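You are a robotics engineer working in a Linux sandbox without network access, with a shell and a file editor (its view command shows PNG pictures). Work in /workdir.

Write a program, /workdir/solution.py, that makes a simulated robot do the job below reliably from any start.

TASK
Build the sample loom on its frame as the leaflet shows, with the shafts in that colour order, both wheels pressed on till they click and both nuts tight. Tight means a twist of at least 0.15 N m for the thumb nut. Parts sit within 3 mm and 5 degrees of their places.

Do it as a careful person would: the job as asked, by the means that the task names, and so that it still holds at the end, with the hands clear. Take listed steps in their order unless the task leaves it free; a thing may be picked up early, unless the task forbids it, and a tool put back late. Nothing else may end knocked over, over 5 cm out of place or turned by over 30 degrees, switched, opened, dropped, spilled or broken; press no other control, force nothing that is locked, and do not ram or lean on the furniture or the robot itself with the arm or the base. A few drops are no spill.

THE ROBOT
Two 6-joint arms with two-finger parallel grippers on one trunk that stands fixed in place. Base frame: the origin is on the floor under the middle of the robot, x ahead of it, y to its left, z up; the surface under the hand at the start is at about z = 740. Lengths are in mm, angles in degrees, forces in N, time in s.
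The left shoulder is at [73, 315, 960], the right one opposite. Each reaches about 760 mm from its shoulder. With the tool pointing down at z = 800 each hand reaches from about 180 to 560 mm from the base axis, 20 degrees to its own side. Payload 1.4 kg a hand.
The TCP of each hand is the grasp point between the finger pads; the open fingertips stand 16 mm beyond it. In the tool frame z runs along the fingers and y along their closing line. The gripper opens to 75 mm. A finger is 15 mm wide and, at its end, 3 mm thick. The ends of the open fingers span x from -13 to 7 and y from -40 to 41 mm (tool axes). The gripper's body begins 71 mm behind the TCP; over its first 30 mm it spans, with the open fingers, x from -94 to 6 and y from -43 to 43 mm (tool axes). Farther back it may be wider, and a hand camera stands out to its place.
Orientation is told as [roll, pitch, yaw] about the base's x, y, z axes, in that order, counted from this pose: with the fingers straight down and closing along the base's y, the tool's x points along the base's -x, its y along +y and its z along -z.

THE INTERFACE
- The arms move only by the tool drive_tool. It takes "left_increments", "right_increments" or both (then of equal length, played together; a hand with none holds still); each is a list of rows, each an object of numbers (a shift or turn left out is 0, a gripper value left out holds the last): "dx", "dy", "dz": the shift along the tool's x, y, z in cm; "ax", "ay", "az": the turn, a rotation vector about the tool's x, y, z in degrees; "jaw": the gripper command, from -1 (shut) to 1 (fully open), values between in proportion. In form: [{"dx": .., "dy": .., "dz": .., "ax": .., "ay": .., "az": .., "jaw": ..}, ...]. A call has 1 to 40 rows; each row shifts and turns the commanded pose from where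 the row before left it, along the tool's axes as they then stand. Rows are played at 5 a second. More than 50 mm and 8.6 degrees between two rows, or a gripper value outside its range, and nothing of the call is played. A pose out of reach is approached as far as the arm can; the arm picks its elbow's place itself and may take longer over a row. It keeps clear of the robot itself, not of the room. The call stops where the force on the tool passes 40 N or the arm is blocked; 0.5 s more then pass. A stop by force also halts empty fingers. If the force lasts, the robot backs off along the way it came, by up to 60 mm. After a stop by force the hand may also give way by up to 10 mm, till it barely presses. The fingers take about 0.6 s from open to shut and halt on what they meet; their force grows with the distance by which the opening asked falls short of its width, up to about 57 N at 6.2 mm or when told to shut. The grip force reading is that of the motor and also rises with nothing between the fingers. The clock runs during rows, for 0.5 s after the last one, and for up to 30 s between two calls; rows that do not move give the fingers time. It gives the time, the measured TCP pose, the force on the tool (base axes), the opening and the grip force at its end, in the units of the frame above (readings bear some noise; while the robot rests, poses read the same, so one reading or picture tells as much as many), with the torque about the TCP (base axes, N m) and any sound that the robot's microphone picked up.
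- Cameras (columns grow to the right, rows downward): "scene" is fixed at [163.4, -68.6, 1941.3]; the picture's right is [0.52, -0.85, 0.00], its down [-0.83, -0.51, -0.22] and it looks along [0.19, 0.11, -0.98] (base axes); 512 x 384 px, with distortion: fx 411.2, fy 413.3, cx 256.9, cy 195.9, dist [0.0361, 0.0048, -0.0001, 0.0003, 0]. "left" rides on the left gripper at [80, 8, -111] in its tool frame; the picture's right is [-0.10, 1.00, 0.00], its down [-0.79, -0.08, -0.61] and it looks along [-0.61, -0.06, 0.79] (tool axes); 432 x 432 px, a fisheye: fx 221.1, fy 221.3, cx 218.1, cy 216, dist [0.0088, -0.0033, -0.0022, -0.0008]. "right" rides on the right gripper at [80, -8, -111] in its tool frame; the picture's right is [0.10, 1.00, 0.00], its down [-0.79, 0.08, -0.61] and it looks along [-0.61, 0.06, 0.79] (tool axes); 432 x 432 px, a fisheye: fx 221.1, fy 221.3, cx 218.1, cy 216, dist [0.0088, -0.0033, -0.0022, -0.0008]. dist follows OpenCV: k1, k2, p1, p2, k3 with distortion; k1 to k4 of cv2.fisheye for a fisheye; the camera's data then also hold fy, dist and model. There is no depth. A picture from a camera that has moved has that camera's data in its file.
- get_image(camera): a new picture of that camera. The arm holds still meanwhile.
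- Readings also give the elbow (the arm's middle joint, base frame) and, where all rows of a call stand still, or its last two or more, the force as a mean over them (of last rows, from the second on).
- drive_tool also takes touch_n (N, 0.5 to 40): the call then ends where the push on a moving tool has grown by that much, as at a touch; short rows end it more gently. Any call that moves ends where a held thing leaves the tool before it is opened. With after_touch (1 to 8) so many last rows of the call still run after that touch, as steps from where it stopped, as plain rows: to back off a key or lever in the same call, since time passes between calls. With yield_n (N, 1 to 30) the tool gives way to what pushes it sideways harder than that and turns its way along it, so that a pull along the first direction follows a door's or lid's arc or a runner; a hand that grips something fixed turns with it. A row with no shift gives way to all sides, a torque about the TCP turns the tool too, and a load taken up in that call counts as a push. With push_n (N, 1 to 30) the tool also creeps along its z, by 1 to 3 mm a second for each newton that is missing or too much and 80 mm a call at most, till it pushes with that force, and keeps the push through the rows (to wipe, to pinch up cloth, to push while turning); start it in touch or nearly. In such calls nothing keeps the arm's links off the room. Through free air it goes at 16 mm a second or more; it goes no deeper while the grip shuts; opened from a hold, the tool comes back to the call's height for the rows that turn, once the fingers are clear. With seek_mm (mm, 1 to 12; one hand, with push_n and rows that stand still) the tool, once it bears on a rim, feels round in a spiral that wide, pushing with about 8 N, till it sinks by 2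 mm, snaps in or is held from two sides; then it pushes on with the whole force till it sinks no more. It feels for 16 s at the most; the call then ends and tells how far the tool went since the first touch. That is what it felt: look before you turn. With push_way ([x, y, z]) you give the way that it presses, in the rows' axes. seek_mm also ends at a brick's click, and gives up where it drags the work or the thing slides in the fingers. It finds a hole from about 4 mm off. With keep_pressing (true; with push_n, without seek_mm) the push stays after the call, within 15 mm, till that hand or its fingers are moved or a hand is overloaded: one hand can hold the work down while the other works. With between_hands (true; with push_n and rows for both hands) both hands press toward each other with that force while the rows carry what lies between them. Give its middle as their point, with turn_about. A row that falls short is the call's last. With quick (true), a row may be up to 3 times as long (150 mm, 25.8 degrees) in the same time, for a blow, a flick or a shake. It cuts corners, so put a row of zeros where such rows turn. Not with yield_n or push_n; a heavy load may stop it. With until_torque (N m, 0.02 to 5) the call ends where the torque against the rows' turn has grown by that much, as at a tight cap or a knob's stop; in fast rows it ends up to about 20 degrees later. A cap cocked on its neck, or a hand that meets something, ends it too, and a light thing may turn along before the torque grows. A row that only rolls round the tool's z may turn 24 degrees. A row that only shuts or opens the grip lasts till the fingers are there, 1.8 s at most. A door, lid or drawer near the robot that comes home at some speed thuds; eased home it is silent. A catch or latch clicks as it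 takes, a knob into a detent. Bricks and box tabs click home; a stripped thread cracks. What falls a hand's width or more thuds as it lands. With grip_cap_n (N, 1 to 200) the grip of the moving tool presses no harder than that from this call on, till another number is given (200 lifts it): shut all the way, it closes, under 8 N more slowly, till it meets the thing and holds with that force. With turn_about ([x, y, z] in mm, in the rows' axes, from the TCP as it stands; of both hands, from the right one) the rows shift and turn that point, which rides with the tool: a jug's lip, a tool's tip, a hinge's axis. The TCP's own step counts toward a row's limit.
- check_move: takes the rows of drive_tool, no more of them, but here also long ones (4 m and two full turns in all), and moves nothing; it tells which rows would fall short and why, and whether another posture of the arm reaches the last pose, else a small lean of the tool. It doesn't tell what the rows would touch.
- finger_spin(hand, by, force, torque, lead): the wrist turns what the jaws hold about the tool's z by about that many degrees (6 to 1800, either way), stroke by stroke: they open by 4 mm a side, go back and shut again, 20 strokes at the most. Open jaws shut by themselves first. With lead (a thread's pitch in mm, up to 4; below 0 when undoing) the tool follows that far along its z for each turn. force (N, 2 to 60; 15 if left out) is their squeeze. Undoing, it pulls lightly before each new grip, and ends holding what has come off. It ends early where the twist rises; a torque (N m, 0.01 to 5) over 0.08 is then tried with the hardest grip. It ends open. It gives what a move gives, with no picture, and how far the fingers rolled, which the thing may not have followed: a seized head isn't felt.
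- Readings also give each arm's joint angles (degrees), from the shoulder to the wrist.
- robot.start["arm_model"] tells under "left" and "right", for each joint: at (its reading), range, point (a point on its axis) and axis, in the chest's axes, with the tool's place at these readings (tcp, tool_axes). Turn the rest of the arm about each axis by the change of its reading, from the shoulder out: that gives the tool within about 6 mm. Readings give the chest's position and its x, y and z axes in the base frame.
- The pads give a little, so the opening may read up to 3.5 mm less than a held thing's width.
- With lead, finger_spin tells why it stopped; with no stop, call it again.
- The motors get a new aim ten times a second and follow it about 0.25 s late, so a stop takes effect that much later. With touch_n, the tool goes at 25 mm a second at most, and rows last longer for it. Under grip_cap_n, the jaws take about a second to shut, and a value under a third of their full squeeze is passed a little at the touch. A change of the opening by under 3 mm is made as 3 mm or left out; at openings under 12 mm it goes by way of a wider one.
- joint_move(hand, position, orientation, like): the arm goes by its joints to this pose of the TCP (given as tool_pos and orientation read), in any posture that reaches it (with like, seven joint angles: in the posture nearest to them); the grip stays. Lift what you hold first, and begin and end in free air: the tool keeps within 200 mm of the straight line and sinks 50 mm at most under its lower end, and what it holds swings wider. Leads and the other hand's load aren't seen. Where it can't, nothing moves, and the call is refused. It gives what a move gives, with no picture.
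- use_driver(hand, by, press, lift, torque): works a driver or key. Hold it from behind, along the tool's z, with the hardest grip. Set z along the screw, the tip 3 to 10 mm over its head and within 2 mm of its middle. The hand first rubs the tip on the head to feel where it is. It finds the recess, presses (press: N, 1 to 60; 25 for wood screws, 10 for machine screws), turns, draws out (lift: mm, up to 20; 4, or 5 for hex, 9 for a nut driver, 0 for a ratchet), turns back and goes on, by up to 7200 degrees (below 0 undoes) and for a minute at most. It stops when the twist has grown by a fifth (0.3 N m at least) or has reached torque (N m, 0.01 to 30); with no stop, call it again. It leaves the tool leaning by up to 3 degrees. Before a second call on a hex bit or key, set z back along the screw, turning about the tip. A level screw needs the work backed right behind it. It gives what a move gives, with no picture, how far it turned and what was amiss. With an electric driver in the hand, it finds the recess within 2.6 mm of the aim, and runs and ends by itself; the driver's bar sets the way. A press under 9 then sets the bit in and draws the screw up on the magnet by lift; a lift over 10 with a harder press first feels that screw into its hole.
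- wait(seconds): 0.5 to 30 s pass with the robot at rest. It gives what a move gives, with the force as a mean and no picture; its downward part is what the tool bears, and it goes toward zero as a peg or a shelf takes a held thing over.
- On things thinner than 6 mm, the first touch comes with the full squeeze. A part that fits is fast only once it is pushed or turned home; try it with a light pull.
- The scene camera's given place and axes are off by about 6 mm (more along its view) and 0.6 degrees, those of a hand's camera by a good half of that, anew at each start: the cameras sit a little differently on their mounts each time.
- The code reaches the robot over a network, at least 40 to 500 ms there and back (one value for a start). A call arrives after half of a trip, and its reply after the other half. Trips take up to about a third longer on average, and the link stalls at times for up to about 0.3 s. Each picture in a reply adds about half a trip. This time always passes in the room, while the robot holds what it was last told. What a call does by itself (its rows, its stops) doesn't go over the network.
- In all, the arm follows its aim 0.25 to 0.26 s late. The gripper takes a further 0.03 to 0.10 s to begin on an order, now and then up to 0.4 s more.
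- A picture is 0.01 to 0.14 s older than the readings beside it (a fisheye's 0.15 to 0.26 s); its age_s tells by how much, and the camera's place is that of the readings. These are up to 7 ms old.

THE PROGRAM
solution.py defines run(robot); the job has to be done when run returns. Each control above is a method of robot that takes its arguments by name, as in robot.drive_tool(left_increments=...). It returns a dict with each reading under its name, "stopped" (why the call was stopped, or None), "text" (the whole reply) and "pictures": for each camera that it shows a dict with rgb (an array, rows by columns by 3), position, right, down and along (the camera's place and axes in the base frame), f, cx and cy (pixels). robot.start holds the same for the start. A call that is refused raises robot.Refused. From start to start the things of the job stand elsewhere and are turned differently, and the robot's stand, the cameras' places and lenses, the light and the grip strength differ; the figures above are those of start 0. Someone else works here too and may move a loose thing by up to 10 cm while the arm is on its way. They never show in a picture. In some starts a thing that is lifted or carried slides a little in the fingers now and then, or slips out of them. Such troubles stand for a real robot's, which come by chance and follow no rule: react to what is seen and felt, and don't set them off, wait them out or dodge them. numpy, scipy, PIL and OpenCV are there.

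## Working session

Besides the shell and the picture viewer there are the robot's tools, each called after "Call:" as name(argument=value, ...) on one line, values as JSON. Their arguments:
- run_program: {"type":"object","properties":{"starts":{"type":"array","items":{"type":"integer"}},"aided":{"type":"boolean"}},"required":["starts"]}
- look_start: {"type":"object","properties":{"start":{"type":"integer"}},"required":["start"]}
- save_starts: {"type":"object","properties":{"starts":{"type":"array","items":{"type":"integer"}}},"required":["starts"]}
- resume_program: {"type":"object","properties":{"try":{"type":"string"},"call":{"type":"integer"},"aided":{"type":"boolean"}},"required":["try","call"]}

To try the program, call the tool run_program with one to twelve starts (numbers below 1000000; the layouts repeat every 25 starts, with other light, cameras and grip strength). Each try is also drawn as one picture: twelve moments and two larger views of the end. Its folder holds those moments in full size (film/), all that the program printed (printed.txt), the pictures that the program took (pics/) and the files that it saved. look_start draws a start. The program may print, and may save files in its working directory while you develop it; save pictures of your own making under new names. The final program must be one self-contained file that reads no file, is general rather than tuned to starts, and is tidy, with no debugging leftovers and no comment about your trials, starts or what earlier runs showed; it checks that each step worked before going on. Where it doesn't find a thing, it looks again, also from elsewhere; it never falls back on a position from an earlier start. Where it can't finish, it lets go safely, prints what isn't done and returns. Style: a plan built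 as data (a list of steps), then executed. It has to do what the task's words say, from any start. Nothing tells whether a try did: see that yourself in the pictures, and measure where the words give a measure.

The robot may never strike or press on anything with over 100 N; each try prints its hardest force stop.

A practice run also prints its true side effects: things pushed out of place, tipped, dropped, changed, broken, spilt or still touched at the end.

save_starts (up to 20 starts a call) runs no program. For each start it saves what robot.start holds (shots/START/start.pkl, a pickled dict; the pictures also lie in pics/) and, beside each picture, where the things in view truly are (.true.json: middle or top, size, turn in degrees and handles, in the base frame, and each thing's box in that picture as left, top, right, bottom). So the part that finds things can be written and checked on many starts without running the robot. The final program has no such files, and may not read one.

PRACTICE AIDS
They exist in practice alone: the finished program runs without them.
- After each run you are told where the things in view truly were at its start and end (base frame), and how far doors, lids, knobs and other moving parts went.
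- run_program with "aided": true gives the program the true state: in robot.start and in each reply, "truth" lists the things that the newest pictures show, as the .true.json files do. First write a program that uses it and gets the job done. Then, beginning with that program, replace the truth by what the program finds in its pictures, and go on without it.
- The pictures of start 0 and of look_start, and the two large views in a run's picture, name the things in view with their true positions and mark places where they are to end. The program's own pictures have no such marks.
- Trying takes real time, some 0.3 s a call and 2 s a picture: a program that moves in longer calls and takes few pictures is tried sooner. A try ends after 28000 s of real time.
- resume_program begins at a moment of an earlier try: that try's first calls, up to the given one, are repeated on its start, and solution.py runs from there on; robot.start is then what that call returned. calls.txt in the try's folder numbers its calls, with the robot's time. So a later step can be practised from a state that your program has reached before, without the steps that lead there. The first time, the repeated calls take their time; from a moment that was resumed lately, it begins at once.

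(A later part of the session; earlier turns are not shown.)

```bash
cd /workdir; cat src/build.py; cat src/main.py
```

```text
from steps import *

# ---------------------------------------------------------------- taking parts and fitting them
IN_JAWS, SLID, SLID_FAR = spread((1.2, 0.7, 1.2), (0.8, 2.0, 0.8)), spread((0.5, 0.1, 0.5), (0.15, 0.5, 0.15)), spread((6, 0.5, 6), (1, 9, 1))
SEATED = spread((0.5, 0.7, 0.3), (0.3, 0.3, 0.4))
# For fits unlike the rest: how near (mm) the aim has to be, how far past the way in the stroke aims, and how far down counts as in.
FITS = {"roller": (1.8, 18, 6), "wheel": (1.1, 9, 4), "nut": (0.9, 8, 3)}
SWEEP_STEP, NUT_ROOM, TIGHT = 8, 42, 0.2
ATTEMPTS = 8
RACK_PULL = np.array([-34.0, 0, 0])


class Builder(Bench):
    def __init__(self, robot):
        super().__init__(robot)
        self.placed, self.scatter, self.rack_pulled = set(), 0.0, False

    def varied(self, grasps):
        """The grasps with their costs shaken up, the more so the more attempts at a step have failed."""
        extra = {grasp.family: self.scatter * self.rng.uniform() for grasp in grasps}
        return [grasp._replace(cost=grasp.cost + extra[grasp.family]) for grasp in grasps]

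    def hover(self, step):
        """From the seat back to where the part is lined up (room axes)."""
        clear = 62 if step.part == "castle top" else step.depth + 16
        return -self.frame.place[:3, :3] @ step.way * clear

    def seat(self, step, height=0.0):
        """The part's pose at a height short of its seat, led by where its mates truly are."""
        seat = self.frame.place @ shifted(step.seat, -step.way * height)
        points = apply(seat, [point for point, _ in step.mates])
        led = np.array([point if mate == "frame" else self.lead(mate, point) for point, (_, mate) in zip(points, step.mates)])
        way = self.frame.place[:3, :3] @ step.way
        led -= np.outer((led - points) @ way, way)
        turn = rot(np.cross(unit(points[-1] - points[0]), unit(led[-1] - led[0])))
        return pose(led.mean(0) + turn @ (seat[:3, 3] - points.mean(0)), turn @ seat[:3, :3])

    def lead(self, name, point):
        """Where a point goes that belongs to a fitted part, given how that part truly sits."""
        nominal = self.frame.place @ SEATS[name]
        return apply(self.parts[name].place @ self.nearest_turn(self.parts[name], nominal) @ inv(nominal), point)

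    @staticmethod
    def nearest_turn(part, place):
        """The symmetry of a part that brings it nearest to a pose."""
        turn = part.place[:3, :3].T @ place[:3, :3]
        if part.kind in ROUND_ABOUT:
            axis = ROUND_ABOUT[part.kind]
            *vector, scalar = Rotation.from_matrix(turn).as_quat()
            return pose(turn=rot(axis * 2 * np.arctan2(axis @ vector, scalar)))
        return max((s for s, _ in symmetries(part.kind)), key=lambda s: np.trace(s[:3, :3].T @ turn))

    def off_seat(self, step):
        """The twist from the seat to the part, in the frame's axes."""
        part, seat = self.parts[step.part], self.frame.place @ step.seat
        return np.kron(np.eye(2), step.seat[:3, :3]) @ offset(seat, part.place @ self.nearest_turn(part, seat))

    def access(self, arm, step, grasps=None):
        """How well an arm can fit a part by these grasps, or by the one it has."""
        part, seat = self.parts[step.part], self.seat(step)
        turns = np.array([seat @ yawed(0, 0, 0, -a) @ inv(seat) for a in range(10, 150, 10)])

        def short_sweep(q):
            return (1 - np.cumprod(arm.solve(turns @ forward(arm.hand, q))[1] > 4)).sum() / 3

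        return Access(arm, part.kind, seat, grasps or [arm.grasp._replace(tool=inv(part.value))],
                      functools.partial(placing_stops, self.hover(step), turns[1:2] if step.finish == "screw" else []), self.bodies(part),
                      short_sweep if step.finish == "screw" else None, spare=1.0 if grasps else 0.3)

    def chain(self, step):
        """The holds, in order, that take a part from where it is to its seat."""
        part = self.parts[step.part]
        grasps, bodies, direct = self.varied(grasps_on(part.kind, part.shape)), self.bodies(part), []
        placing = [self.access(arm, step, grasps) for arm in self.arms.values()]
        if isinstance(part.parent, Arm):
            firsts = [Hold(0.0, part.parent, part.parent.grasp._replace(tool=inv(part.value)))]
            if self.access(part.parent, step).holds(0):
                return firsts
        else:
            picking = [Access(arm, part.kind, part.place, grasps, picking_stops, bodies) for arm in self.arms.values()]
            direct = sorted((hold for pair in zip(picking, placing) for hold in direct_hold(*pair)), key=lambda hold: hold.cost)[:1]
            if direct and direct[0].cost < PASS_COST + 2:
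                return direct
            firsts = [hold for access in picking for hold in access.holds(1)]
        chains = [direct, relay(part, firsts, [hold for access in placing for hold in access.holds(2)], bodies)]
        if not any(chains):
            raise Trouble("found no way to hold it that reaches its place")
        return min(filter(None, chains), key=lambda chain: sum(hold.cost + PASS_COST for hold in chain))

    def lose(self, part):
        """Give up the belief that a part is held, or lies where it lay."""
        for arm in self.arms.values():
            arm.load = None if arm.load is part else arm.load
        part.put(self.table, inv(self.table.place) @ part.place, ON_SOMETHING)
        self.scene = [thing for thing in self.scene if thing is not part]
        self.placed.discard(part)

    def holds(self, arm):
        return arm.load is not None and -5 < arm.opening - arm.grasp.width < 3.5

    def check_grip(self, arm):
        if not self.holds(arm):
            raise Trouble(f"the {arm.hand} hand does not hold it (opening {arm.opening:.0f} mm)")

    def look_held(self, arm, *helpers, doubt=SLID):
        """Look at what a hand holds; if it is not seen as expected, try whether it has swung round between the pads."""
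        self.check_grip(arm)
        part = arm.load
        fit = self.look([arm, *helpers], part, [doubt, SLID_FAR], inv(part.value))
        if fit.seen > 25 and fit.share < 0.4:
            picture, = self.snap(arm)
            held, before = part.value, self.belief.save()
            best = fit.share + 0.2, before
            for angle in range(-90, 91, 12):
                about = pose((-2, 0, 6))
                part.put(arm, about @ pose(turn=rot(Y * angle * DEG)) @ inv(about) @ held, np.zeros(6))
                part.loosen(SLID_FAR, inv(part.value))
                swung = track(self.belief, picture, arm.camera, self.scene, [part])
                best = max(best, (swung.share * swung.seen / (swung.seen + 5), self.belief.save()), key=lambda option: option[0])
                self.belief.restore(before)
            self.belief.restore(best[1])
            self.note("swung?", best[0], offset(held, part.value) / spread(1, 1))

    def close_on(self, part, hold, **options):
        """From in front of a part: look, go in and shut the jaws on it. Gives the tool's pose on the part."""
        arm, grasp = hold.arm, hold.grasp

        def tool_at(distance):
            return backed(part.place @ grasp.tool, distance, grasp.back)

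        def check(doubts):
            fit = self.look(viewers, part, doubts)
            if fit.seen > 12 and fit.share < 0.4 and not isinstance(part.parent, Arm) and part.kind not in HOLDERS:
                self.lose(part)
                raise Trouble("it is not where it was")
            return fit.seen

        viewers = [arm]
        if check([spread(1, 1), spread(4, 3)]) < 15 and arm.other.load is None:
            self.watch(arm.other, part, [part.shape.bounds.mean(0)])
            viewers.append(arm.other)
            check([STEADY, spread(4, 3)])
        arm.stroke(tool_at(BACK_OFF), tool_at(24), 0.7)
        check([STEADY, spread(3, 3)])
        if arm.miss(tool_at(24)) > 4:
            arm.stroke(tool_at(BACK_OFF), tool_at(24), 0.7)
        for _ in range(3):
            arm.stroke(tool_at(38), tool_at(0))
            miss = offset(tool_at(0), arm.place)
            self.note("closing", miss / spread(1, 1), arm.trim / DEG)
            if np.linalg.norm(miss[:3] * (1, 1, 0.7)) < 3.5:
                break
            arm.glide(backed(arm.place, 30, grasp.back))
            arm.stroke(tool_at(BACK_OFF), tool_at(24), 0.7)
        arm.set_jaws(0, **options)
        return nudged(grasp.tool, miss * (1, 0, 1, 0, 1, 0))

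    def attach(self, part, hold, tool):
        part.put(hold.arm, inv(tool), IN_JAWS, tool)
        hold.arm.load, hold.arm.grasp = part, hold.grasp
        self.check_grip(hold.arm)

    def pick(self, part, hold):
        arm, self.lay[part] = hold.arm, inv(self.table.place) @ part.place
        self.park(arm.other)
        self.move(arm, backed(part.place @ hold.grasp.tool, BACK_OFF, hold.grasp.back), min(hold.grasp.width + JAW_ROOM, 75))
        self.attach(part, hold, self.close_on(part, hold))
        up, skin = self.table.place[:3, 2], apply(part.place, part.shape.skin)
        rise = next((h for h in np.arange(LIFT, 180, 10) if clearance(as_balls(skin + up * h), self.bodies(), 7) > 6), LIFT)
        arm.glide(shifted(arm.place, up * rise))
        self.look_held(arm)

    def let_go(self, arm):
        arm.load = None
        arm.play([arm.command, arm.q, arm.q], min(arm.grasp.width + RELEASE_ROOM, 75))

    def pass_over(self, part, giver, taker):
        place = meeting_place(giver, taker, part.shape, self.bodies())
        if place is None:
            raise Trouble("found no place to pass it from hand to hand")
        self.park(taker.arm)
        self.move(giver.arm, place @ giver.grasp.tool)
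        self.look_held(giver.arm)
        self.move(taker.arm, backed(part.place @ taker.grasp.tool), min(taker.grasp.width + JAW_ROOM, 75))
        self.look_held(giver.arm, taker.arm)
        tool = self.close_on(part, taker)
        if abs(taker.arm.opening - taker.grasp.width) > 5:
            raise Trouble("the second hand missed it")
        self.let_go(giver.arm)
        self.attach(part, taker, tool)
        giver.arm.glide(backed(giver.arm.place, max(BACK_OFF, giver.grasp.depth + 20)))
        self.look_held(taker.arm, giver.arm)

    def make_way(self, part):
        """Draw the rack a little toward the robot if it, or what stands in it, hinders taking a part."""
        rack = self.fixtures["rack"]

        def best_hold(thing, stops):
            grasps = grasps_on(thing.kind, thing.shape)
            holds = [hold for arm in self.arms.values() for hold in Access(arm, thing.kind, thing.place, grasps, stops, self.bodies(part)).holds(3)]
            return min(holds, key=lambda hold: hold.cost, default=Hold(np.inf, None, None))

        cost, stood = best_hold(part, picking_stops).cost, rack.value
        if self.rack_pulled or cost < 9:
            return
        rack.value = shifted(stood, RACK_PULL)
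        worth_it = best_hold(part, picking_stops).cost < min(cost - 3, 30) and clearance(
            as_balls(apply(rack.place, rack.shape.skin)), [(STAND, np.eye(4)), (self.frame.shape, self.frame.place)]) > 8
        rack.value = stood
        hold = best_hold(rack, lambda tool, back: picking_stops(tool, back)[:2] + [(shifted(tool, RACK_PULL), JAW_ROOM)])
        if worth_it and hold.arm:
            arm = hold.arm
            self.park(arm.other)
            self.move(arm, backed(rack.place @ hold.grasp.tool), hold.grasp.width + JAW_ROOM)
            self.close_on(rack, hold)
            start, self.rack_pulled = arm.place, True
            for lead in (1.0, 1.3, 1.6):
                if (start - arm.place)[0, 3] < -RACK_PULL[0] - 9:
                    arm.glide(shifted(start, RACK_PULL * lead), 3.0)
            arm.relax()
            rack.value = shifted(rack.value, (arm.place - start)[:3, 3] * (1, 1, 0))
            arm.play([arm.q, arm.q], hold.grasp.width + JAW_ROOM)
            self.look([arm], rack, [PUSHED, ON_TABLE])
            self.withdraw(arm)
            self.note("pulled", offset(stood, rack.value) / spread(1, 1))

    def set_down(self, arm):
        """Lay what a hand holds on a free spot of the table."""
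        part, bodies = arm.load, self.bodies()
        stances, grasp = stances_of(part, resting_ups(part)), arm.grasp._replace(tool=inv(part.value))
        self.park(arm.other)
        for height, _ in itertools.product((-4, 10, 35), range(1500)):
            spot = self.rng.uniform((200, -700), (540, 650))
            place = self.table.place @ shifted(stances[self.rng.integers(len(stances))], (*spot, height))
            if arm.solve(place @ grasp.tool)[1] > 4 and clearance(as_balls(apply(place, part.shape.skin)), bodies[:-2] + bodies[-1:]) > 20:
                access = Access(arm, "frame", place, [grasp], picking_stops, bodies)
                if access.holds(0):
                    self.move(arm, shifted(place @ grasp.tool, Z * LIFT))
                    arm.glide(place @ grasp.tool, 3.0)
                    self.lay[part] = inv(self.table.place) @ shifted(place, -Z * (height + 6))
                    self.lose(part)
                    self.let_go(arm)
                    return self.withdraw(arm)
        raise Trouble("found no place to lay it down")

    def fetch(self, step):
        """Get the part into the hand that will fit it."""
        part = self.parts[step.part]
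        if part not in self.scene:
            self.find_again(part)
        if not isinstance(part.parent, Arm) and part.parent is not self.fixtures["rack"] and part.kind == "nut":
            self.make_way(part)
        for _ in range(6):
            chain = self.chain(step)
            self.note("chain", chain)
            if not isinstance(part.parent, Arm):
                self.pick(part, chain[0])
            elif len(chain) == 1:
                return chain[0].arm
            else:
                self.pass_over(part, *chain[:2])
        raise Trouble("could not get a hold on it that suits its place")

    def line_up(self, step, arm):
        """Bring the held part in front of its seat, with the other hand's camera on it; gives its tool pose by height."""
        part, helper = arm.load, arm.other
        turn = self.access(arm, step).best(0)[1]

        def tool_at(height):
            return self.seat(step, height) @ turn @ inv(part.value)

        self.park(helper)
        self.move(arm, tool_at(np.linalg.norm(self.hover(step)) + 10))
        self.look_held(arm)
        arm.glide(tool_at(step.depth + 8))
        self.watch(helper, part, [point for point, _ in step.mates])
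        return tool_at

    def misses(self, step):
        """For each mating point: how far it is beside its way in, and how far short of its seat (frame axes)."""
        part = self.parts[step.part]
        points, seat = [point for point, _ in step.mates], self.seat(step)
        now = apply(part.place @ self.nearest_turn(part, seat), points)
        heights = (apply(seat, points) - now) @ self.frame.place[:3, :3] @ step.way
< truncated lines 285-316 >
...glide(tool_at(mouth + 10), 4.0)
            aim_off += np.cross(self.frame.place[:3, :3] @ step.way, rng.normal(size=3)) * 0.3 * hop - 0.7 * landed
        return False

    def contact(self, step, arm):
        """Where the held part meets its mates (tool axes), how far apart they are from there, and its way home (room axes)."""
        points = apply(arm.load.value @ self.nearest_turn(arm.load, self.seat(step)), [point for point, _ in step.mates])
        return points.mean(0), np.linalg.norm(points[0] - points.mean(0)), self.frame.place[:3, :3] @ step.way

    def work_in(self, step, arm, tool_at, force, size):
        """Press the part along its way with a force while rocking it about, so that it finds its way in."""
        point, span, way = self.contact(step, arm)
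        tool, ahead = tool_at(self.misses(step)[1].mean()), self.frame.place[:3, 0]
        sizes = size * np.r_[0, np.linspace(0.3, 1, 20), 0.5, 0, 0]
        sides = [r * rot(way * 0.8 * k) @ ahead for k, r in enumerate(sizes)]
        spins = [r * np.sin(0.5 * k) * way * (span > 20) for k, r in enumerate(sizes)]
        about = pose(apply(tool, point))
        joints = arm.reach([about @ pose(2 * side, rot(1.5 * spin / max(span, 60))) @ inv(about) @ tool for side, spin in zip(sides, spins)])
        arm.follow([arm.aim(q) + arm.strain(q, point, force * (way + 0.5 * side), 0.4 * force * span * spin)
                    for q, side, spin in zip(joints, sides, spins)])
        self.frame.loosen(PUSHED / 12)
        self.note("worked", force, *self.misses(step))

    def send_home(self, step, arm, tool_at):
        """Lower a part that is at its way in, working it on where it sticks; tells whether it got to its seat."""
        point, _, way = self.contact(step, arm)
        stride, stalls, seen = np.clip(7 * arm.softness(point, way), 14, 50), 0, False
        for _ in range(24):
            before = self.height(step)
            entered = before < step.depth - 7
            if entered and not stalls:
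                arm.glide(tool_at(before - stride if before > stride + 8 else -3 if before < stride else 8), 3.0)
                self.note("glided", *self.misses(step))
            else:
                self.work_in(step, arm, tool_at, 2.0 + stalls, 0.4 if entered else 0.8 + 0.2 * stalls)
            stalls = 0 if self.height(step) < before - 2.5 else stalls + 1
            if self.height(step) < 2.0 or stalls == 3:
                self.gauge(step, arm)
                if self.height(step) < 2.0 or stalls == 3:
                    break
        return self.height(step) < 4.0

    def turning(self, arm, step, tools, push):
        """Commands that take an arm through tool poses round a stud while it bears down on the nut."""
        joints = arm.reach(tools)
        heading, point = np.tanh(np.gradient(joints, axis=0) / (0.1 * DEG)), apply(inv(tools[0]), self.seat(step)[:3, 3])
        return [arm.aim(q) + arm.lag() * h + arm.strain(q, point, -Z * push) for q, h in zip(joints, heading)]

    def sweep(self, arm, step, tools):
        """The leading part of these tool poses round a stud that an arm can reach with room to spare."""
        (joints, margin), bodies = arm.solve(tools), self.bodies(self.parts[step.part])
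        return tools[:next((k for k, q in enumerate(joints) if margin[k] < 5 or clearance(arm_balls(arm.hand, q, NUT_ROOM), bodies, 4) < 3), None)]

    def start_thread(self, step, arm, tool_at):
        """Press a nut down its stud and give it a first turn; tells whether it is far enough on to stay."""
        self.work_in(step, arm, tool_at, 3.0, 0.5)
        seat, tool = self.seat(step), tool_at(self.height(step))
        tools = self.sweep(arm, step, np.array([seat @ yawed(0, 0, 0, -a) @ inv(seat) @ tool for a in range(0, 100, 5)]))
        if len(tools) > 2:
            arm.follow(self.turning(arm, step, tools, 3.0))
        self.gauge(step, arm)
        return self.height(step) < step.depth - 3

    def longest_sweep(self, step):
        """The arm that can turn a nut farthest in one stroke, and the tool poses of that stroke."""
        rings = self.seat(step, 1.0) @ np.array([yawed(0, 0, 0, -a) for a in range(0, 540, SWEEP_STEP)])
        options = []
        for arm, grasp in itertools.product(self.arms.values(), grasps_on("nut", self.parts[step.part].shape)):
            if grasp.cost < 0.9 and grasp.family[1] == 0:
                tools = rings @ grasp.tool
                reached, above = (arm.solve(shifted(tools, Z * height))[1] > 6 for height in (0, 35))
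                options += [(np.cumprod(reached[k:k + 22]).sum() - 5 * grasp.cost, 5 * grasp.cost, arm, tools[k:k + 22])
                            for k in range(360 // SWEEP_STEP) if above[k]]
        best = 3, None, None
        for bound, cost, arm, tools in sorted(options, key=lambda option: -option[0]):
            if bound > best[0]:
                tools = self.sweep(arm, step, tools)
                best = max(best, (len(tools) - cost, arm, tools), key=lambda option: option[0])
        if best[1] is None:
            raise Trouble("found no way to turn it")
        return best[1:]

    def screw_down(self, step):
        """Turn a nut stroke by stroke with a light grip till it resists, then tighten it with a firm one; both slip before harm is done."""
        nut, (arm, tools) = self.parts[step.part], self.longest_sweep(step)
        tools, whole = inv(self.seat(step)) @ tools, np.arange(len(tools))
        short = whole[max(len(tools) // 2 - 3, 0):][:4]
        self.note("sweep", arm.hand, len(tools) * SWEEP_STEP, tools[0, :3, 2])

        def stroke(way, grip):
            """Swing back with open jaws, shut them and turn along a way; gives the twist (N m) at its end."""
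            at = np.argmin([arm.miss(self.seat(step) @ tool) for tool in tools])
            back = np.linspace(at, way[0], abs(at - way[0]) + 2).round().astype(int)
            arm.follow(self.turning(arm, step, self.seat(step) @ tools[back], 0))
            if grip:
                arm.set_jaws(0, grip_cap_n=grip)
            try:
                if grip and abs(arm.opening - 27) > 3.5:
                    raise Trouble("the jaws missed it")
                path = self.turning(arm, step, self.seat(step) @ tools[way], 1.5)
                arm.follow(path + path[-1:] * 4 * (way is short))
                lever = (arm.place[:3, 3] - nut.place[:3, 3]) / 1000
                twist = arm.reply[arm.hand + "_torque"][2] + np.cross(lever, arm.reply[arm.hand + "_wrist_force"])[2]
                self.note("   stroke", len(way), grip, twist, arm.opening, arm.reply[arm.hand + "_gripper_force"], (arm.command - arm.q) / DEG * 10)
                return twist
            finally:
                arm.play([arm.q, arm.q], NUT_ROOM, grip_cap_n=200)

        def still_there():
            fit = self.look([arm], nut, [spread((0.2, 0.2, 1.5), 0.1), spread(2, 1)])
            self.note("nut at", *self.misses(step))
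            if fit.seen > 12 and fit.share < 0.35:
                self.lose(nut)
                raise Trouble("it is not on its stud")

        self.park(arm.other)
        self.move(arm, self.seat(step, 35) @ tools[0], NUT_ROOM)
        still_there()
        arm.glide(self.seat(step) @ tools[0])
        idle, firm = stroke(short, 0), 46
        for count in range(45):
            resists = stroke(whole, 20) > idle + 0.1
            if resists or count % 4 == 3:
                still_there()
            if self.height(step) < (2.8 if resists else 1.3):
                twist = stroke(short, firm) - idle
                if twist > TIGHT:
                    nut.put(self.frame, step.seat, SEATED)
                    return self.withdraw(arm)
                firm = 200 if twist > TIGHT / 2 else firm
        raise Trouble("it did not get tight")

    def insert(self, step, arm):
        tool_at, rng = self.line_up(step, arm), np.random.default_rng(int(arm.reply["time_s"]))
        for _ in range(2):
            if self.enter(step, arm, tool_at, rng):
                if (self.start_thread if step.finish == "screw" else self.send_home)(step, arm, tool_at):
                    return
                arm.relax()
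                arm.glide(tool_at(step.depth + 12), 4.0)
        raise Trouble("it would not go in")

    def press_on(self, step):
        """Squeeze a wheel and the rail behind it between the jaws till it clicks."""
        wheel = self.parts[step.part]

        def clicked():
            return "snap" in self.sounds or "click" in self.sounds

        def off_rail(arm, q):
            x, _, z = apply(inv(self.frame.place) @ forward(arm.hand, q), (-1, 0, 11))
            return 0.0 if z < RAIL_TOP - 4 and abs(x - step.seat[0, 3]) > 10 else 2.5 if z < RAIL_TOP + 2 else np.inf

        if not clicked():
            holds = [hold for arm in self.arms.values() for hold in Access(
                arm, "wheel", wheel.place, self.varied(pinches()), lambda *way: picking_stops(*way)[:2], self.bodies(),
                functools.partial(off_rail, arm), 0.8).holds(1)]
            if not holds:
                raise Trouble("found no way to press it on")
            _, arm, grasp = hold = min(holds, key=lambda hold: hold.cost)
            self.note("chain", [hold])
            self.park(arm.other)
            self.move(arm, backed(wheel.place @ grasp.tool), grasp.width + JAW_ROOM)
            self.close_on(wheel, hold, grip_cap_n=20)
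            for force in (30, 40, 200):
                self.note("pinch", arm.opening, arm.reply[arm.hand + "_gripper_force"])
                if not clicked():
                    arm.set_jaws(0, grip_cap_n=force)
            arm.play([arm.command, arm.q, arm.q], grasp.width + JAW_ROOM, grip_cap_n=200)
            self.withdraw(arm)
        if not clicked():
            raise Trouble("it did not click")

    def check_seat(self, step, viewers, slack):
        """Look whether a part sits no more than slack short of its seat; a doubtful view is followed by better ones."""
        part = self.parts[step.part]
        for again in (True, True, False):
            fit = self.look(viewers, part, [spread(0.5, 0.3), spread(3, 2)])
            aside, heights = self.misses(step)
            self.note("seated?", aside, heights, fit.seen, fit.share)
            if fit.seen > 12 and fit.share > 0.45 and heights.max() < slack and np.abs(aside).max() < 3:
                return
            if again:
                viewers = [self.see(part)]
        if fit.share < 0.35:
            self.lose(part)
        self.placed.discard(part)
        raise Trouble("it does not sit in its place")

    def put_in_place(self, step):
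        arm = self.fetch(step)
        self.insert(step, arm)
        part = arm.load
        arm.relax()
        part.put(self.frame, inv(self.frame.place) @ part.place, LYING_STILL)
        self.placed.add(part)
        self.let_go(arm)
        self.withdraw(arm)
        self.check_seat(step, [arm, arm.other], 9 if step.finish else 2.6)
        if step.finish != "screw":
            part.put(self.frame, step.seat @ inv(self.nearest_turn(part, self.frame.place @ step.seat)), SEATED)

    def recover(self, step, give_up):
        """After trouble: forget what has left a hand, draw a held part back from its seat, and draw empty hands back."""
        for arm in self.arms.values():
            with contextlib.suppress(Trouble):
                if arm.load is not None and not self.holds(arm):
                    self.lose(arm.load)
                if arm.load is None and clearance(balls_of(arm, None, 0), self.bodies() + self.loads()) < 14:
                    arm.set_jaws(min(arm.opening + 10, 75), grip_cap_n=200)
                    self.withdraw(arm)
        for arm in self.arms.values():
            with contextlib.suppress(Trouble):
                if arm.load is self.parts[step.part] and np.abs(self.misses(step)[0]).max() < 25 and -9 < self.height(step) < step.depth + 8:
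                    arm.relax()
                    arm.glide(shifted(arm.place, -self.frame.place[:3, :3] @ step.way * (step.depth + 12 - self.height(step))), 4.0)
                if arm.load is not None and give_up:
                    self.set_down(arm)

    def carry_out(self, step):
        """Do a step, with several attempts; gives what went wrong at the last one, or None."""
        self.sounds.clear()
        for attempt in range(ATTEMPTS):
            self.scatter = min(0.7 * attempt, 2.0)
            try:
                if self.parts[step.part] not in self.placed:
                    self.put_in_place(step)
                if step.finish:
                    {"press": self.press_on, "screw": self.screw_down}[step.finish](step)
                return None
            except (Trouble, np.linalg.LinAlgError) as trouble:
                self.note("TROUBLE", str(trouble))
                reason = str(trouble)
                self.recover(step, give_up=attempt in (ATTEMPTS // 2, ATTEMPTS - 1))
        return reason

    def review(self):
        """Look over the loom from several sides; gives the steps whose parts no longer sit in their places."""
        steps, doubtful = [step for step in PLAN if self.parts[step.part] in self.placed], {}
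        points = np.array([apply(self.parts[step.part].place, self.parts[step.part].shape.bounds.mean(0)) for step in steps])
        weights = np.ones(len(steps))
        for _ in range(3):
            arm, shown = self.go_and_see(points, weights)
            weights *= 1 - 0.9 * shown
            picture, = self.snap(arm)
            for thing, fit in self.orient(arm, picture).each.items():
                if fit.seen > 15:
                    doubtful[thing] = doubtful.get(thing, True) and fit.share < 0.45
        amiss = []
        for step in steps:
            if doubtful.get(self.parts[step.part], True):
                try:
                    self.check_seat(step, [self.see(self.parts[step.part])], 3.0)
                except Trouble:
                    amiss.append(step)
        return amiss

    def stand_clear(self):
        for arm in [*self.arms.values()] * 2:
            with contextlib.suppress(Trouble):
                if arm.load is None:
                    self.park(arm)
from build import *


def run(robot):
    builder, undone = Builder(robot), {step.part: "not begun" for step in PLAN}

    def work_through(steps):
        for step in steps:
            if all(mate == "frame" or builder.parts[mate] in builder.placed for _, mate in step.mates):
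                undone[step.part] = builder.carry_out(step)

    try:
        builder.survey()
        work_through(PLAN)
        amiss = builder.review()
        work_through([step for step in PLAN if undone[step.part] or step in amiss])
    except Trouble as trouble:
        print("Stopped:", trouble)
    builder.stand_clear()
    for part, reason in undone.items():
        if reason:
            print(f"Not done: {part} ({reason})")
    if not any(undone.values()):
        print("The loom is built.")
```

```bash
cd /workdir; sed -n 280,320p src/build.py; cat src/bench.py
```

```text
        """For each mating point: how far it is beside its way in, and how far short of its seat (frame axes)."""
        part = self.parts[step.part]
        points, seat = [point for point, _ in step.mates], self.seat(step)
        now = apply(part.place @ self.nearest_turn(part, seat), points)
        heights = (apply(seat, points) - now) @ self.frame.place[:3, :3] @ step.way
        wanted = apply(self.seat(step, np.clip(heights.mean(), 0, step.depth)), points)
        aside = (now - wanted) @ self.frame.place[:3, :3]
        return aside - np.outer(aside @ step.way, step.way), heights

    def height(self, step):
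        return self.misses(step)[1].max()

    def gauge(self, step, arm, doubt=SLID):
        self.look_held(arm, arm.other, doubt=doubt)
        aside, heights = self.misses(step)
        self.note("   at", aside[:, :2] if step.way[2] else aside, heights, arm.trim / DEG)
        return np.linalg.norm(aside, axis=1).max(), heights

    def enter(self, step, arm, tool_at, rng):
        """Rehearse the stroke just short of the way in, then carry it through; where it lands on the rim, aim anew."""
        mouth, arm.trim, aim_off = step.depth, np.zeros(6), np.zeros(3)
        near, through, inside = FITS.get(arm.load.kind, (1.8, 9, 6))
        for learn in (0.7, 0.5, 0.4):
            arm.stroke(tool_at(mouth + 29), tool_at(mouth + 7), learn)
            aside, heights = self.gauge(step, arm, STEADY)
            if aside < near and np.ptp(heights) < 3:
                break
        for hop in range(4):
            arm.stroke(*(shifted(tool_at(height), aim_off) for height in (mouth + 25, mouth - through)))
            self.note("entered", *self.misses(step))
            if self.height(step) > mouth - inside:
                landed = self.frame.place[:3, :3] @ self.misses(step)[0].mean(0)
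                self.work_in(step, arm, tool_at, 2.0 + 0.5 * hop, 0.8 + 0.1 * hop)
            if self.height(step) < mouth - inside:
                return True
            arm.relax()
            arm.glide(tool_at(mouth + 10), 4.0)
            aim_off += np.cross(self.frame.place[:3, :3] @ step.way, rng.normal(size=3)) * 0.3 * hop - 0.7 * landed
        return False

    def contact(self, step, arm):
from plan import *
import contextlib

# ---------------------------------------------------------------- the workbench: what is on it, and looking at it
def aimed(position, heading, tilt):
    """A tool pose that leans forward from straight down by tilt, toward a heading (degrees)."""
    return pose(position, rot(Z * heading * DEG) @ rot(-Y * tilt * DEG) @ POINTING_DOWN)


PARKED = {hand: aimed((260, -520 * s, 1080), -35 * s, 25) for hand, s in SIDE.items()}
FIXTURE_AREAS = {"frame": ((300, 570), (-280, 80)), "tray": ((280, 550), (-610, -250)), "rack": ((160, 430), (50, 410)),
                 "leaflet": ((550, 820), (-340, 110))}
HOLDERS, CLUTTER_HEIGHT, BEHIND_RACK = ("frame", "tray", "rack"), 75, np.array([85, 85, 0])
SURVEY = [
    ("right", aimed((450, -100, 1010), 20, 18), "frame"), ("right", aimed((470, -430, 990), -10, 15), "tray"),
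    ("right", aimed((420, -300, 1010), 55, 35), "frame"), ("right", aimed((420, -280, 1000), -55, 25), "tray"),
    ("right", aimed((330, -450, 1000), 40, 50), "leaflet"), ("right", aimed((330, -200, 1010), -25, 40), None),
    ("left", aimed((440, 220, 1050), -10, 20), "rack"), ("left", aimed((400, 150, 1070), -70, 30), "frame"),
    ("left", aimed((440, 180, 1060), 25, 30), "rack"), ("left", aimed((300, 380, 1070), -35, 50), None),
    ("left", aimed((520, 100, 1060), -25, 40), "leaflet"), ("left", aimed((300, 120, 1080), 15, 40), None)]
IN_HOLDER, LYING_STILL = spread((1.2, 1.5, 0.3), (0.3, 0.5, 0.6)), spread((1.0, 1.0, 0.4), (0.3, 0.3, 0.6))
ON_SOMETHING, STEADY = spread((5, 5, 6), (3, 3, 5)), spread(0.15, 0.1)
PUSHED, ON_TABLE = spread((6, 6, 0), (0, 0, 2)), spread((20, 20, 0.2), (0.02, 0.02, 6))


def stances_of(part, ups):
    """The ways for a part to lie over the table's origin with one of these directions of its own upward."""
    found = []
    for up in ups:
        turn, axis = Rotation.align_vectors([Z], [up])[0].as_matrix(), ROUND_ABOUT.get(part.kind)
        corners = part.shape.bounds @ turn.T
        stance = pose((*-corners.mean(0)[:2], TABLE_Z + 6 - corners[:, 2].min()), turn)
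        sweep = 1 if axis is not None and abs(axis @ up) > 0.9 else 180 if part.kind in (*REVERSIBLE, "wheel") and up @ Z > 0.9 else 360
        found += [yawed(0, 0, 0, a) @ stance for a in range(0, sweep, 8)]
    return found


def resting_ups(part):
    """The directions of a part that may point upward once it has come to rest."""
    size = np.ptp(part.shape.bounds, axis=0)
    ups = [s * axis for axis, height in zip(np.eye(3), size) for s in both(1) if height < 2.2 * size.min()]
    if part.kind in ROUND_ABOUT:
        return [X, Y] if part.kind != "nut" else [Z, -Z, unit(X + Z), X]
    return ups


class Bench:
    def __init__(self, robot):
        self.belief, self.sounds, shapes = Belief(), [], kit_shapes()
        self.arms = {hand: Arm(self.belief, robot, hand, self.sounds) for hand in SIDE}
        self.arms["left"].other, self.arms["right"].other = self.arms["right"], self.arms["left"]
        self.table = Thing(self.belief, "table", None, None, np.eye(4), spread(0, 0))
        self.table.loosen(spread((0, 0, 4), (0.7, 0.7, 0)), pose((100, 0, TABLE_Z)))
        self.fixtures = {kind: Thing(self.belief, kind, shapes[kind], self.table, np.eye(4), spread(0, 0)) for kind in HOLDERS}
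        self.parts = {name: Thing(self.belief, kind, shapes[kind], self.fixtures[fixture], place, IN_HOLDER)
                      for name, (kind, fixture, place) in PACKING.items()}
        self.fixtures["leaflet"] = Thing(self.belief, "leaflet", shapes["leaflet"], self.table, np.eye(4), spread(0, 0))
        self.frame, self.scene, self.lay, self.rng = self.fixtures["frame"], [], {}, np.random.default_rng(0)

    def bodies(self, *without):
        """All that stands still, as (shape, pose)."""
        standing = [(t.shape, t.place) for t in self.scene if t not in without and not isinstance(t.parent, Arm)]
        return standing + [(TABLE, self.table.place), (STAND, np.eye(4))]

    def loads(self):
        return [(arm.load.shape, arm.load.place) for arm in self.arms.values() if arm.load is not None]

    def move(self, arm, tool, opening=None):
        """Take an arm to a tool pose through free air, setting its jaws on the way if there is room for that, else on arrival."""
        goal, bodies = arm.reach([tool])[0], self.bodies()
        early = opening is None or min(clearance(balls_of(arm, None, w), bodies) for w in np.linspace(arm.opening, opening, 5)[1:]) > 6
        arm.travel(Router(arm, bodies, opening if early else None, self.rng).legs(goal), opening if early else None)
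        if not early:
            arm.set_jaws(opening)

    def withdraw(self, arm):
        """Draw an empty hand out, backward or upward, till nothing is between or close beside its fingers."""
        bodies, options = self.bodies() + self.loads(), []
        least = min(clearance(balls_of(arm), bodies), 2.5) - 1.0
        for share in (0, 0.35, 0.65, 1):
            way = unit(share * Z - (1 - share) * arm.place[:3, 2])
            for distance in range(0, 121, 8):
                tool = shifted(arm.place, way * distance)
                q, margin = arm.solve(tool)
                balls = balls_of(arm, q)
                if distance and (margin < 1 or clearance(balls, bodies) < least or gap_between(balls, arm_balls(arm.other.hand, arm.other.joints, arm.other.opening)) < 6):
                    break
                room = min(clearance(balls, bodies, 14), clearance(balls_of(arm, q, 0), bodies, 14))
                options.append((distance + 20 * share * (distance > 0) - 12 * room, distance, tool))
        _, distance, tool = min(options, key=lambda option: option[0])
        if distance:
            arm.glide(tool)

    def park(self, arm):
        if arm.miss(PARKED[arm.hand]) > 40:
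            self.move(arm, PARKED[arm.hand])

    def make_room(self, arm, tool):
        """Park the other arm unless it is well clear of this arm's way to a pose."""
        way = np.linspace(arm.joints, arm.solve(tool)[0], 6)
        if min(gap_between(balls_of(arm, q), balls_of(arm.other), 90) for q in way) < 80:
            self.park(arm.other)

    def snap(self, *arms):
        """New pictures, with all that stands still fitted to them."""
        arms[0].call("wait", seconds=0.5)
        pictures = []
        for arm in arms:
            arm.lens = arm.call("get_image", camera=arm.hand)["pictures"][arm.hand]
            pictures.append(Picture(arm.lens, functools.partial(hands_mask, arm=arm)))
        return pictures

    def landmarks(self, arm, *without):
        near = [t for t in self.scene if t.kind in HOLDERS or np.linalg.norm(t.place[:3, 3] - arm.camera.place[:3, 3]) < 420]
        return [t for t in near if t not in without and t.kind != "leaflet" and not isinstance(t.parent, Arm)]

    def orient(self, arm, picture, *without):
        """Correct an arm's errors by the things that stand still; a poor fit is tried again with more doubt."""
        before, best = self.belief.save(), None
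        for arm_doubt, frame_doubt in ((0, 0), (3, 0), (1, 1)):
            self.belief.restore(before)
            arm.doubt(arm_doubt)
            self.frame.loosen(PUSHED * frame_doubt)
            fit = track(self.belief, picture, arm.camera, self.scene, self.landmarks(arm, *without), 0.3)
            frame = fit.each.get(self.frame, Fit(0, 0.0, {}))
            share = min(fit.share, frame.share + 0.08) if frame.seen > 40 else fit.share
            if best is None or share > max(best[0] + 0.05, 0.3):
                best = share, fit, self.belief.save()
            if best[0] > 0.66 or fit.seen < 20 or (arm_doubt and frame.seen <= 40):
                break
        self.belief.restore(best[2])
        for thing, fit in best[1].each.items():
            if thing.kind in HOLDERS and fit.seen > 70 and fit.share < 0.25:
                self.find_moved(thing, arm, picture)
        return best[1]

    def find_moved(self, holder, arm, picture):
        """Search a picture for a holder that does not show where it stood."""
        group = [holder] + [thing for thing in self.scene if thing.parent is holder]
        stances = [yawed(0, 0, 0, a) @ pose((0, 0, TABLE_Z), holder.value[:3, :3]) for a in range(-15, 16, 3)]
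        found = search(self.belief, picture, arm.camera, self.scene, self.table, holder, group, stances, holder.value[:2, 3:] + both(135), ON_TABLE, 0.55)
        self.note("moved?", holder.kind, bool(found))

    def look(self, arms, part, doubts, axes=np.eye(4)):
        """Fit a part to new pictures, trying each doubt about its pose; tells how much of it should show and the share found."""
        pictures = self.snap(*arms)
        for arm, picture in zip(arms, pictures):
            self.orient(arm, picture, part)
        before, best = self.belief.save(), None
        for wider, doubt in enumerate(doubts):
            part.loosen(doubt, axes)
            fits = sorted(zip(arms, pictures), key=lambda view: -self.in_view(part, *view))
            fits = [track(self.belief, picture, arm.camera, self.scene, [part], 0.3) for arm, picture in fits]
            seen = sum(fit.seen for fit in fits)
            share = sum(fit.seen * fit.share for fit in fits) / (seen + 1)
            if best is None or share > best[0] + 0.08:
                best = share, self.belief.save(), seen, wider
            self.belief.restore(before)
            if share > 0.75:
                break
        self.belief.restore(best[1])
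        self.note("look", part, pictures, best)
        return Fit(best[2], best[0], {})

    def in_view(self, part, arm, picture):
        bodies = [(t.shape, t.place) for t in self.scene]
        return boldness(visible_edges(picture, arm.camera.place, bodies, [self.scene.index(part)])).sum()

    def note(self, *what):
        pass

    def lookouts(self, arm, points, count, ranges=(130, 380), beside_other=True):
        """Tool poses, with their joint angles, in free air from which an arm's camera has one of the points in the clear part of its view."""
        rng, size = self.rng, 25000
        cameras = np.tile(np.eye(4), (size, 1, 1))
        cameras[:, :3, :3] = Rotation.random(size, random_state=rng).as_matrix()
        sights = unit(np.c_[rng.uniform(-0.4, 0.4, size), rng.uniform(-0.7, -0.15, size), np.ones(size)])
        toward = np.einsum("nij,nj->ni", cameras[:, :3, :3], sights)
        cameras[:, :3, 3] = rng.choice([*points, points.mean(0)], size) - toward * rng.uniform(*ranges, (size, 1))
        tools = cameras @ inv(arm.camera.value)
        joints, margin = arm.solve(tools)
        bodies, other = self.bodies(), balls_of(arm.other)

        def free(k):
            balls = balls_of(arm, joints[k])
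            return ((balls[:, 2] - balls[:, 3]).min() > TABLE_Z + CLUTTER_HEIGHT and clearance(balls, bodies) > 24
                    and (not beside_other or gap_between(balls, other, 50) > 45))

        return [(tools[k], joints[k]) for k in itertools.islice(filter(free, np.flatnonzero((margin > 6) & (toward[:, 2] < 0.1))), count)]

    def watch(self, arm, part, points):
        """Take an arm's camera to where a picture will best tell how these points on the part lie on the frame."""
        choices = self.lookouts(arm, apply(part.place, points), 45 if part.kind == "nut" else 20)
        choices.sort(key=lambda choice: self.doubt_after(arm, choice[1], part, points, self.frame) + 0.004 * np.abs(choice[1] - arm.joints).sum())
        for tool, _ in choices[:3]:
            with contextlib.suppress(Trouble):
                return self.move(arm, tool, 75)
        raise Trouble(f"found no place for the {arm.hand} arm to look from")

    def doubt_after(self, arm, q, part, points, reference):
        """How unsure (mm) the points would be after a picture from these joint angles."""
        saved, reading = self.belief.save(), arm.q
        arm.q = arm.reading_at(q)
        arm.slacken(0.0)
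        part.loosen(spread(1.2, 0.6))
        picture = Picture(arm.lens, functools.partial(hands_mask, arm=arm))
        edges, _, rows, gain = linearised(self.belief, picture, arm.camera, self.scene, [part, reference])
        weight = boldness(edges) / (EDGE_SIGMA ** 2 * SAMPLES_PER_FACT * 2)
        self.belief.learn(gain, np.eye(rows.shape[1]) + rows.T @ (rows * weight[:, None]))
        link = part.relative_to(reference)[1]
        links = np.vstack([adjoint(pose(-np.array(point, float)))[:3] @ link for point in points])
        doubt = np.sqrt(np.trace(links @ self.belief.cov @ links.T) / len(points))
        self.belief.restore(saved)
        arm.q = reading
        return doubt

    def shown(self, arm, picture, tool, points):
        """How well (0 if not at all) each point would show in an arm's camera from a tool pose."""
        camera = tool @ arm.camera.value
        local = apply(inv(camera), points)
        ranges = np.linalg.norm(local, axis=1)
        free = cast([(t.shape, t.place) for t in self.scene], camera, unit(local))[0] > ranges - 12
        return free * (picture.clearance(picture.project(local)) > 12) * np.minimum(300 * (camera[2, 3] - points[:, 2]) / ranges ** 2, 1)

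    def go_and_see(self, points, weights, avoid=None):
        """Move the arm whose camera can show these points best, not from a place to avoid. Gives the arm and how well each shows."""
        pictures = {arm: Picture(arm.lens, functools.partial(own_hand_mask, arm=arm)) for arm in self.arms.values() if arm.load is None}
        views = [(arm, tool, self.shown(arm, picture, tool, points)) for arm, picture in pictures.items()
                 for tool, _ in self.lookouts(arm, points, 25, (180, 380), False)
                 if avoid is None or np.linalg.norm((tool @ arm.camera.value)[:3, 3] - avoid) > 130]
        if not views:
            raise Trouble("found no place to look from")
        arm, tool, shown = max(views, key=lambda view: view[2] @ weights)
        self.make_room(arm, tool)
        self.move(arm, tool, 75)
        return arm, shown

    def see(self, part, avoid=None):
        """Move an arm to where its camera shows a part well, and give that arm."""
        points = apply(part.place, part.shape.skin[::len(part.shape.skin) // 30 + 1])
        return self.go_and_see(points, np.ones(len(points)), avoid)[0]

    def confirm(self, part, avoid, doubt):
        """Look at a part from a new side; tells whether it is there."""
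        return self.look([self.see(part, avoid)], part, [STEADY, doubt]).share > 0.55

    def find(self, part, reach, stances, views=4):
        """Search for a part round the place where it was last known to be."""
        self.scene, last = [thing for thing in self.scene if thing is not part], inv(self.table.place) @ part.place
        region = apply(last, part.shape.bounds.mean(0))[:2, None] + both(reach)
        points = apply(self.table.place, [(x, y, TABLE_Z + 18) for x in np.linspace(*region[0], 8) for y in np.linspace(*region[1], 8)])
        weights = np.exp(-(np.linalg.norm(points - points.mean(0), axis=1) / reach) ** 2)
        for _ in range(views):
            arm, shown = self.go_and_see(points, weights)
            weights *= 1 - 0.9 * shown
            picture, = self.snap(arm)
            self.orient(arm, picture)
            found = search(self.belief, picture, arm.camera, self.scene + [part], self.table, part, [part], stances, region, ON_SOMETHING, 0.55)
            self.note("found", part, [picture])
            if found:
                self.scene.append(part)
                if self.confirm(part, arm.camera.place[:3, 3], spread(3, 2)):
                    return True
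                self.scene.remove(part)
        part.put(self.table, last, ON_SOMETHING)
        return False

    def find_again(self, part):
        """Look where a part last lay, then round about, lying as it did, then farther and lying in any way."""
        last = inv(self.table.place) @ part.place
        lay = self.lay.get(part, last)
        if np.linalg.norm((last - lay)[:2, 3]) < 60:
            if part in self.lay:
                part.put(self.table, lay, LYING_STILL)
            self.scene.append(part)
            if self.confirm(part, None, spread((6, 6, 3), 3)):
                return
            part.put(self.table, shifted(last, BEHIND_RACK * (part.kind == "nut" and part not in self.lay)), ON_SOMETHING)
        up = np.eye(3)[np.abs(lay[2, :3]).argmax()]
        if not (self.find(part, 135, stances_of(part, [up * np.sign(up @ lay[2, :3])]), 3)
                or self.find(part, 225, stances_of(part, resting_ups(part)), 4)):
            raise Trouble("did not find it")

    def survey(self):
        """Find the frame, the tray and the rack, and learn the arms' errors from views all round."""
        for arm in self.arms.values():
            arm.jump(arm.q + np.array([0, 0, -4, -6, 0, 0]) * DEG)
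        self.park(self.arms["left"])
        for hand, tool, kind in SURVEY:
            arm = self.arms[hand]
            self.park(arm.other)
            self.move(arm, tool, 75)
            picture, = self.snap(arm)
            fixture = self.fixtures.get(kind)
            if fixture is not None and fixture not in self.scene:
                group = [fixture] + [t for t in self.parts.values() if t.parent is fixture and t.kind not in ("top", "nut")]
                stances = [yawed(0, 0, TABLE_Z, a) @ (LEAFLET_LEAN if kind == "leaflet" else np.eye(4)) for a in range(-15, 16, 3)]
                if kind == "leaflet":
                    self.orient(arm, picture)
                if search(self.belief, picture, arm.camera, self.scene + group, self.table, fixture, group, stances, FIXTURE_AREAS[kind], ON_TABLE, 0.45):
                    self.scene += group
                self.note("found", fixture, [picture])
            elif self.scene:
                self.note("survey", self.orient(arm, picture), [picture])
        missing = [kind for kind in HOLDERS if self.fixtures[kind] not in self.scene]
        if missing:
            raise Trouble("did not find the " + " or the ".join(missing))
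        with contextlib.suppress(Trouble):
            self.find_again(self.parts["castle top"])
```

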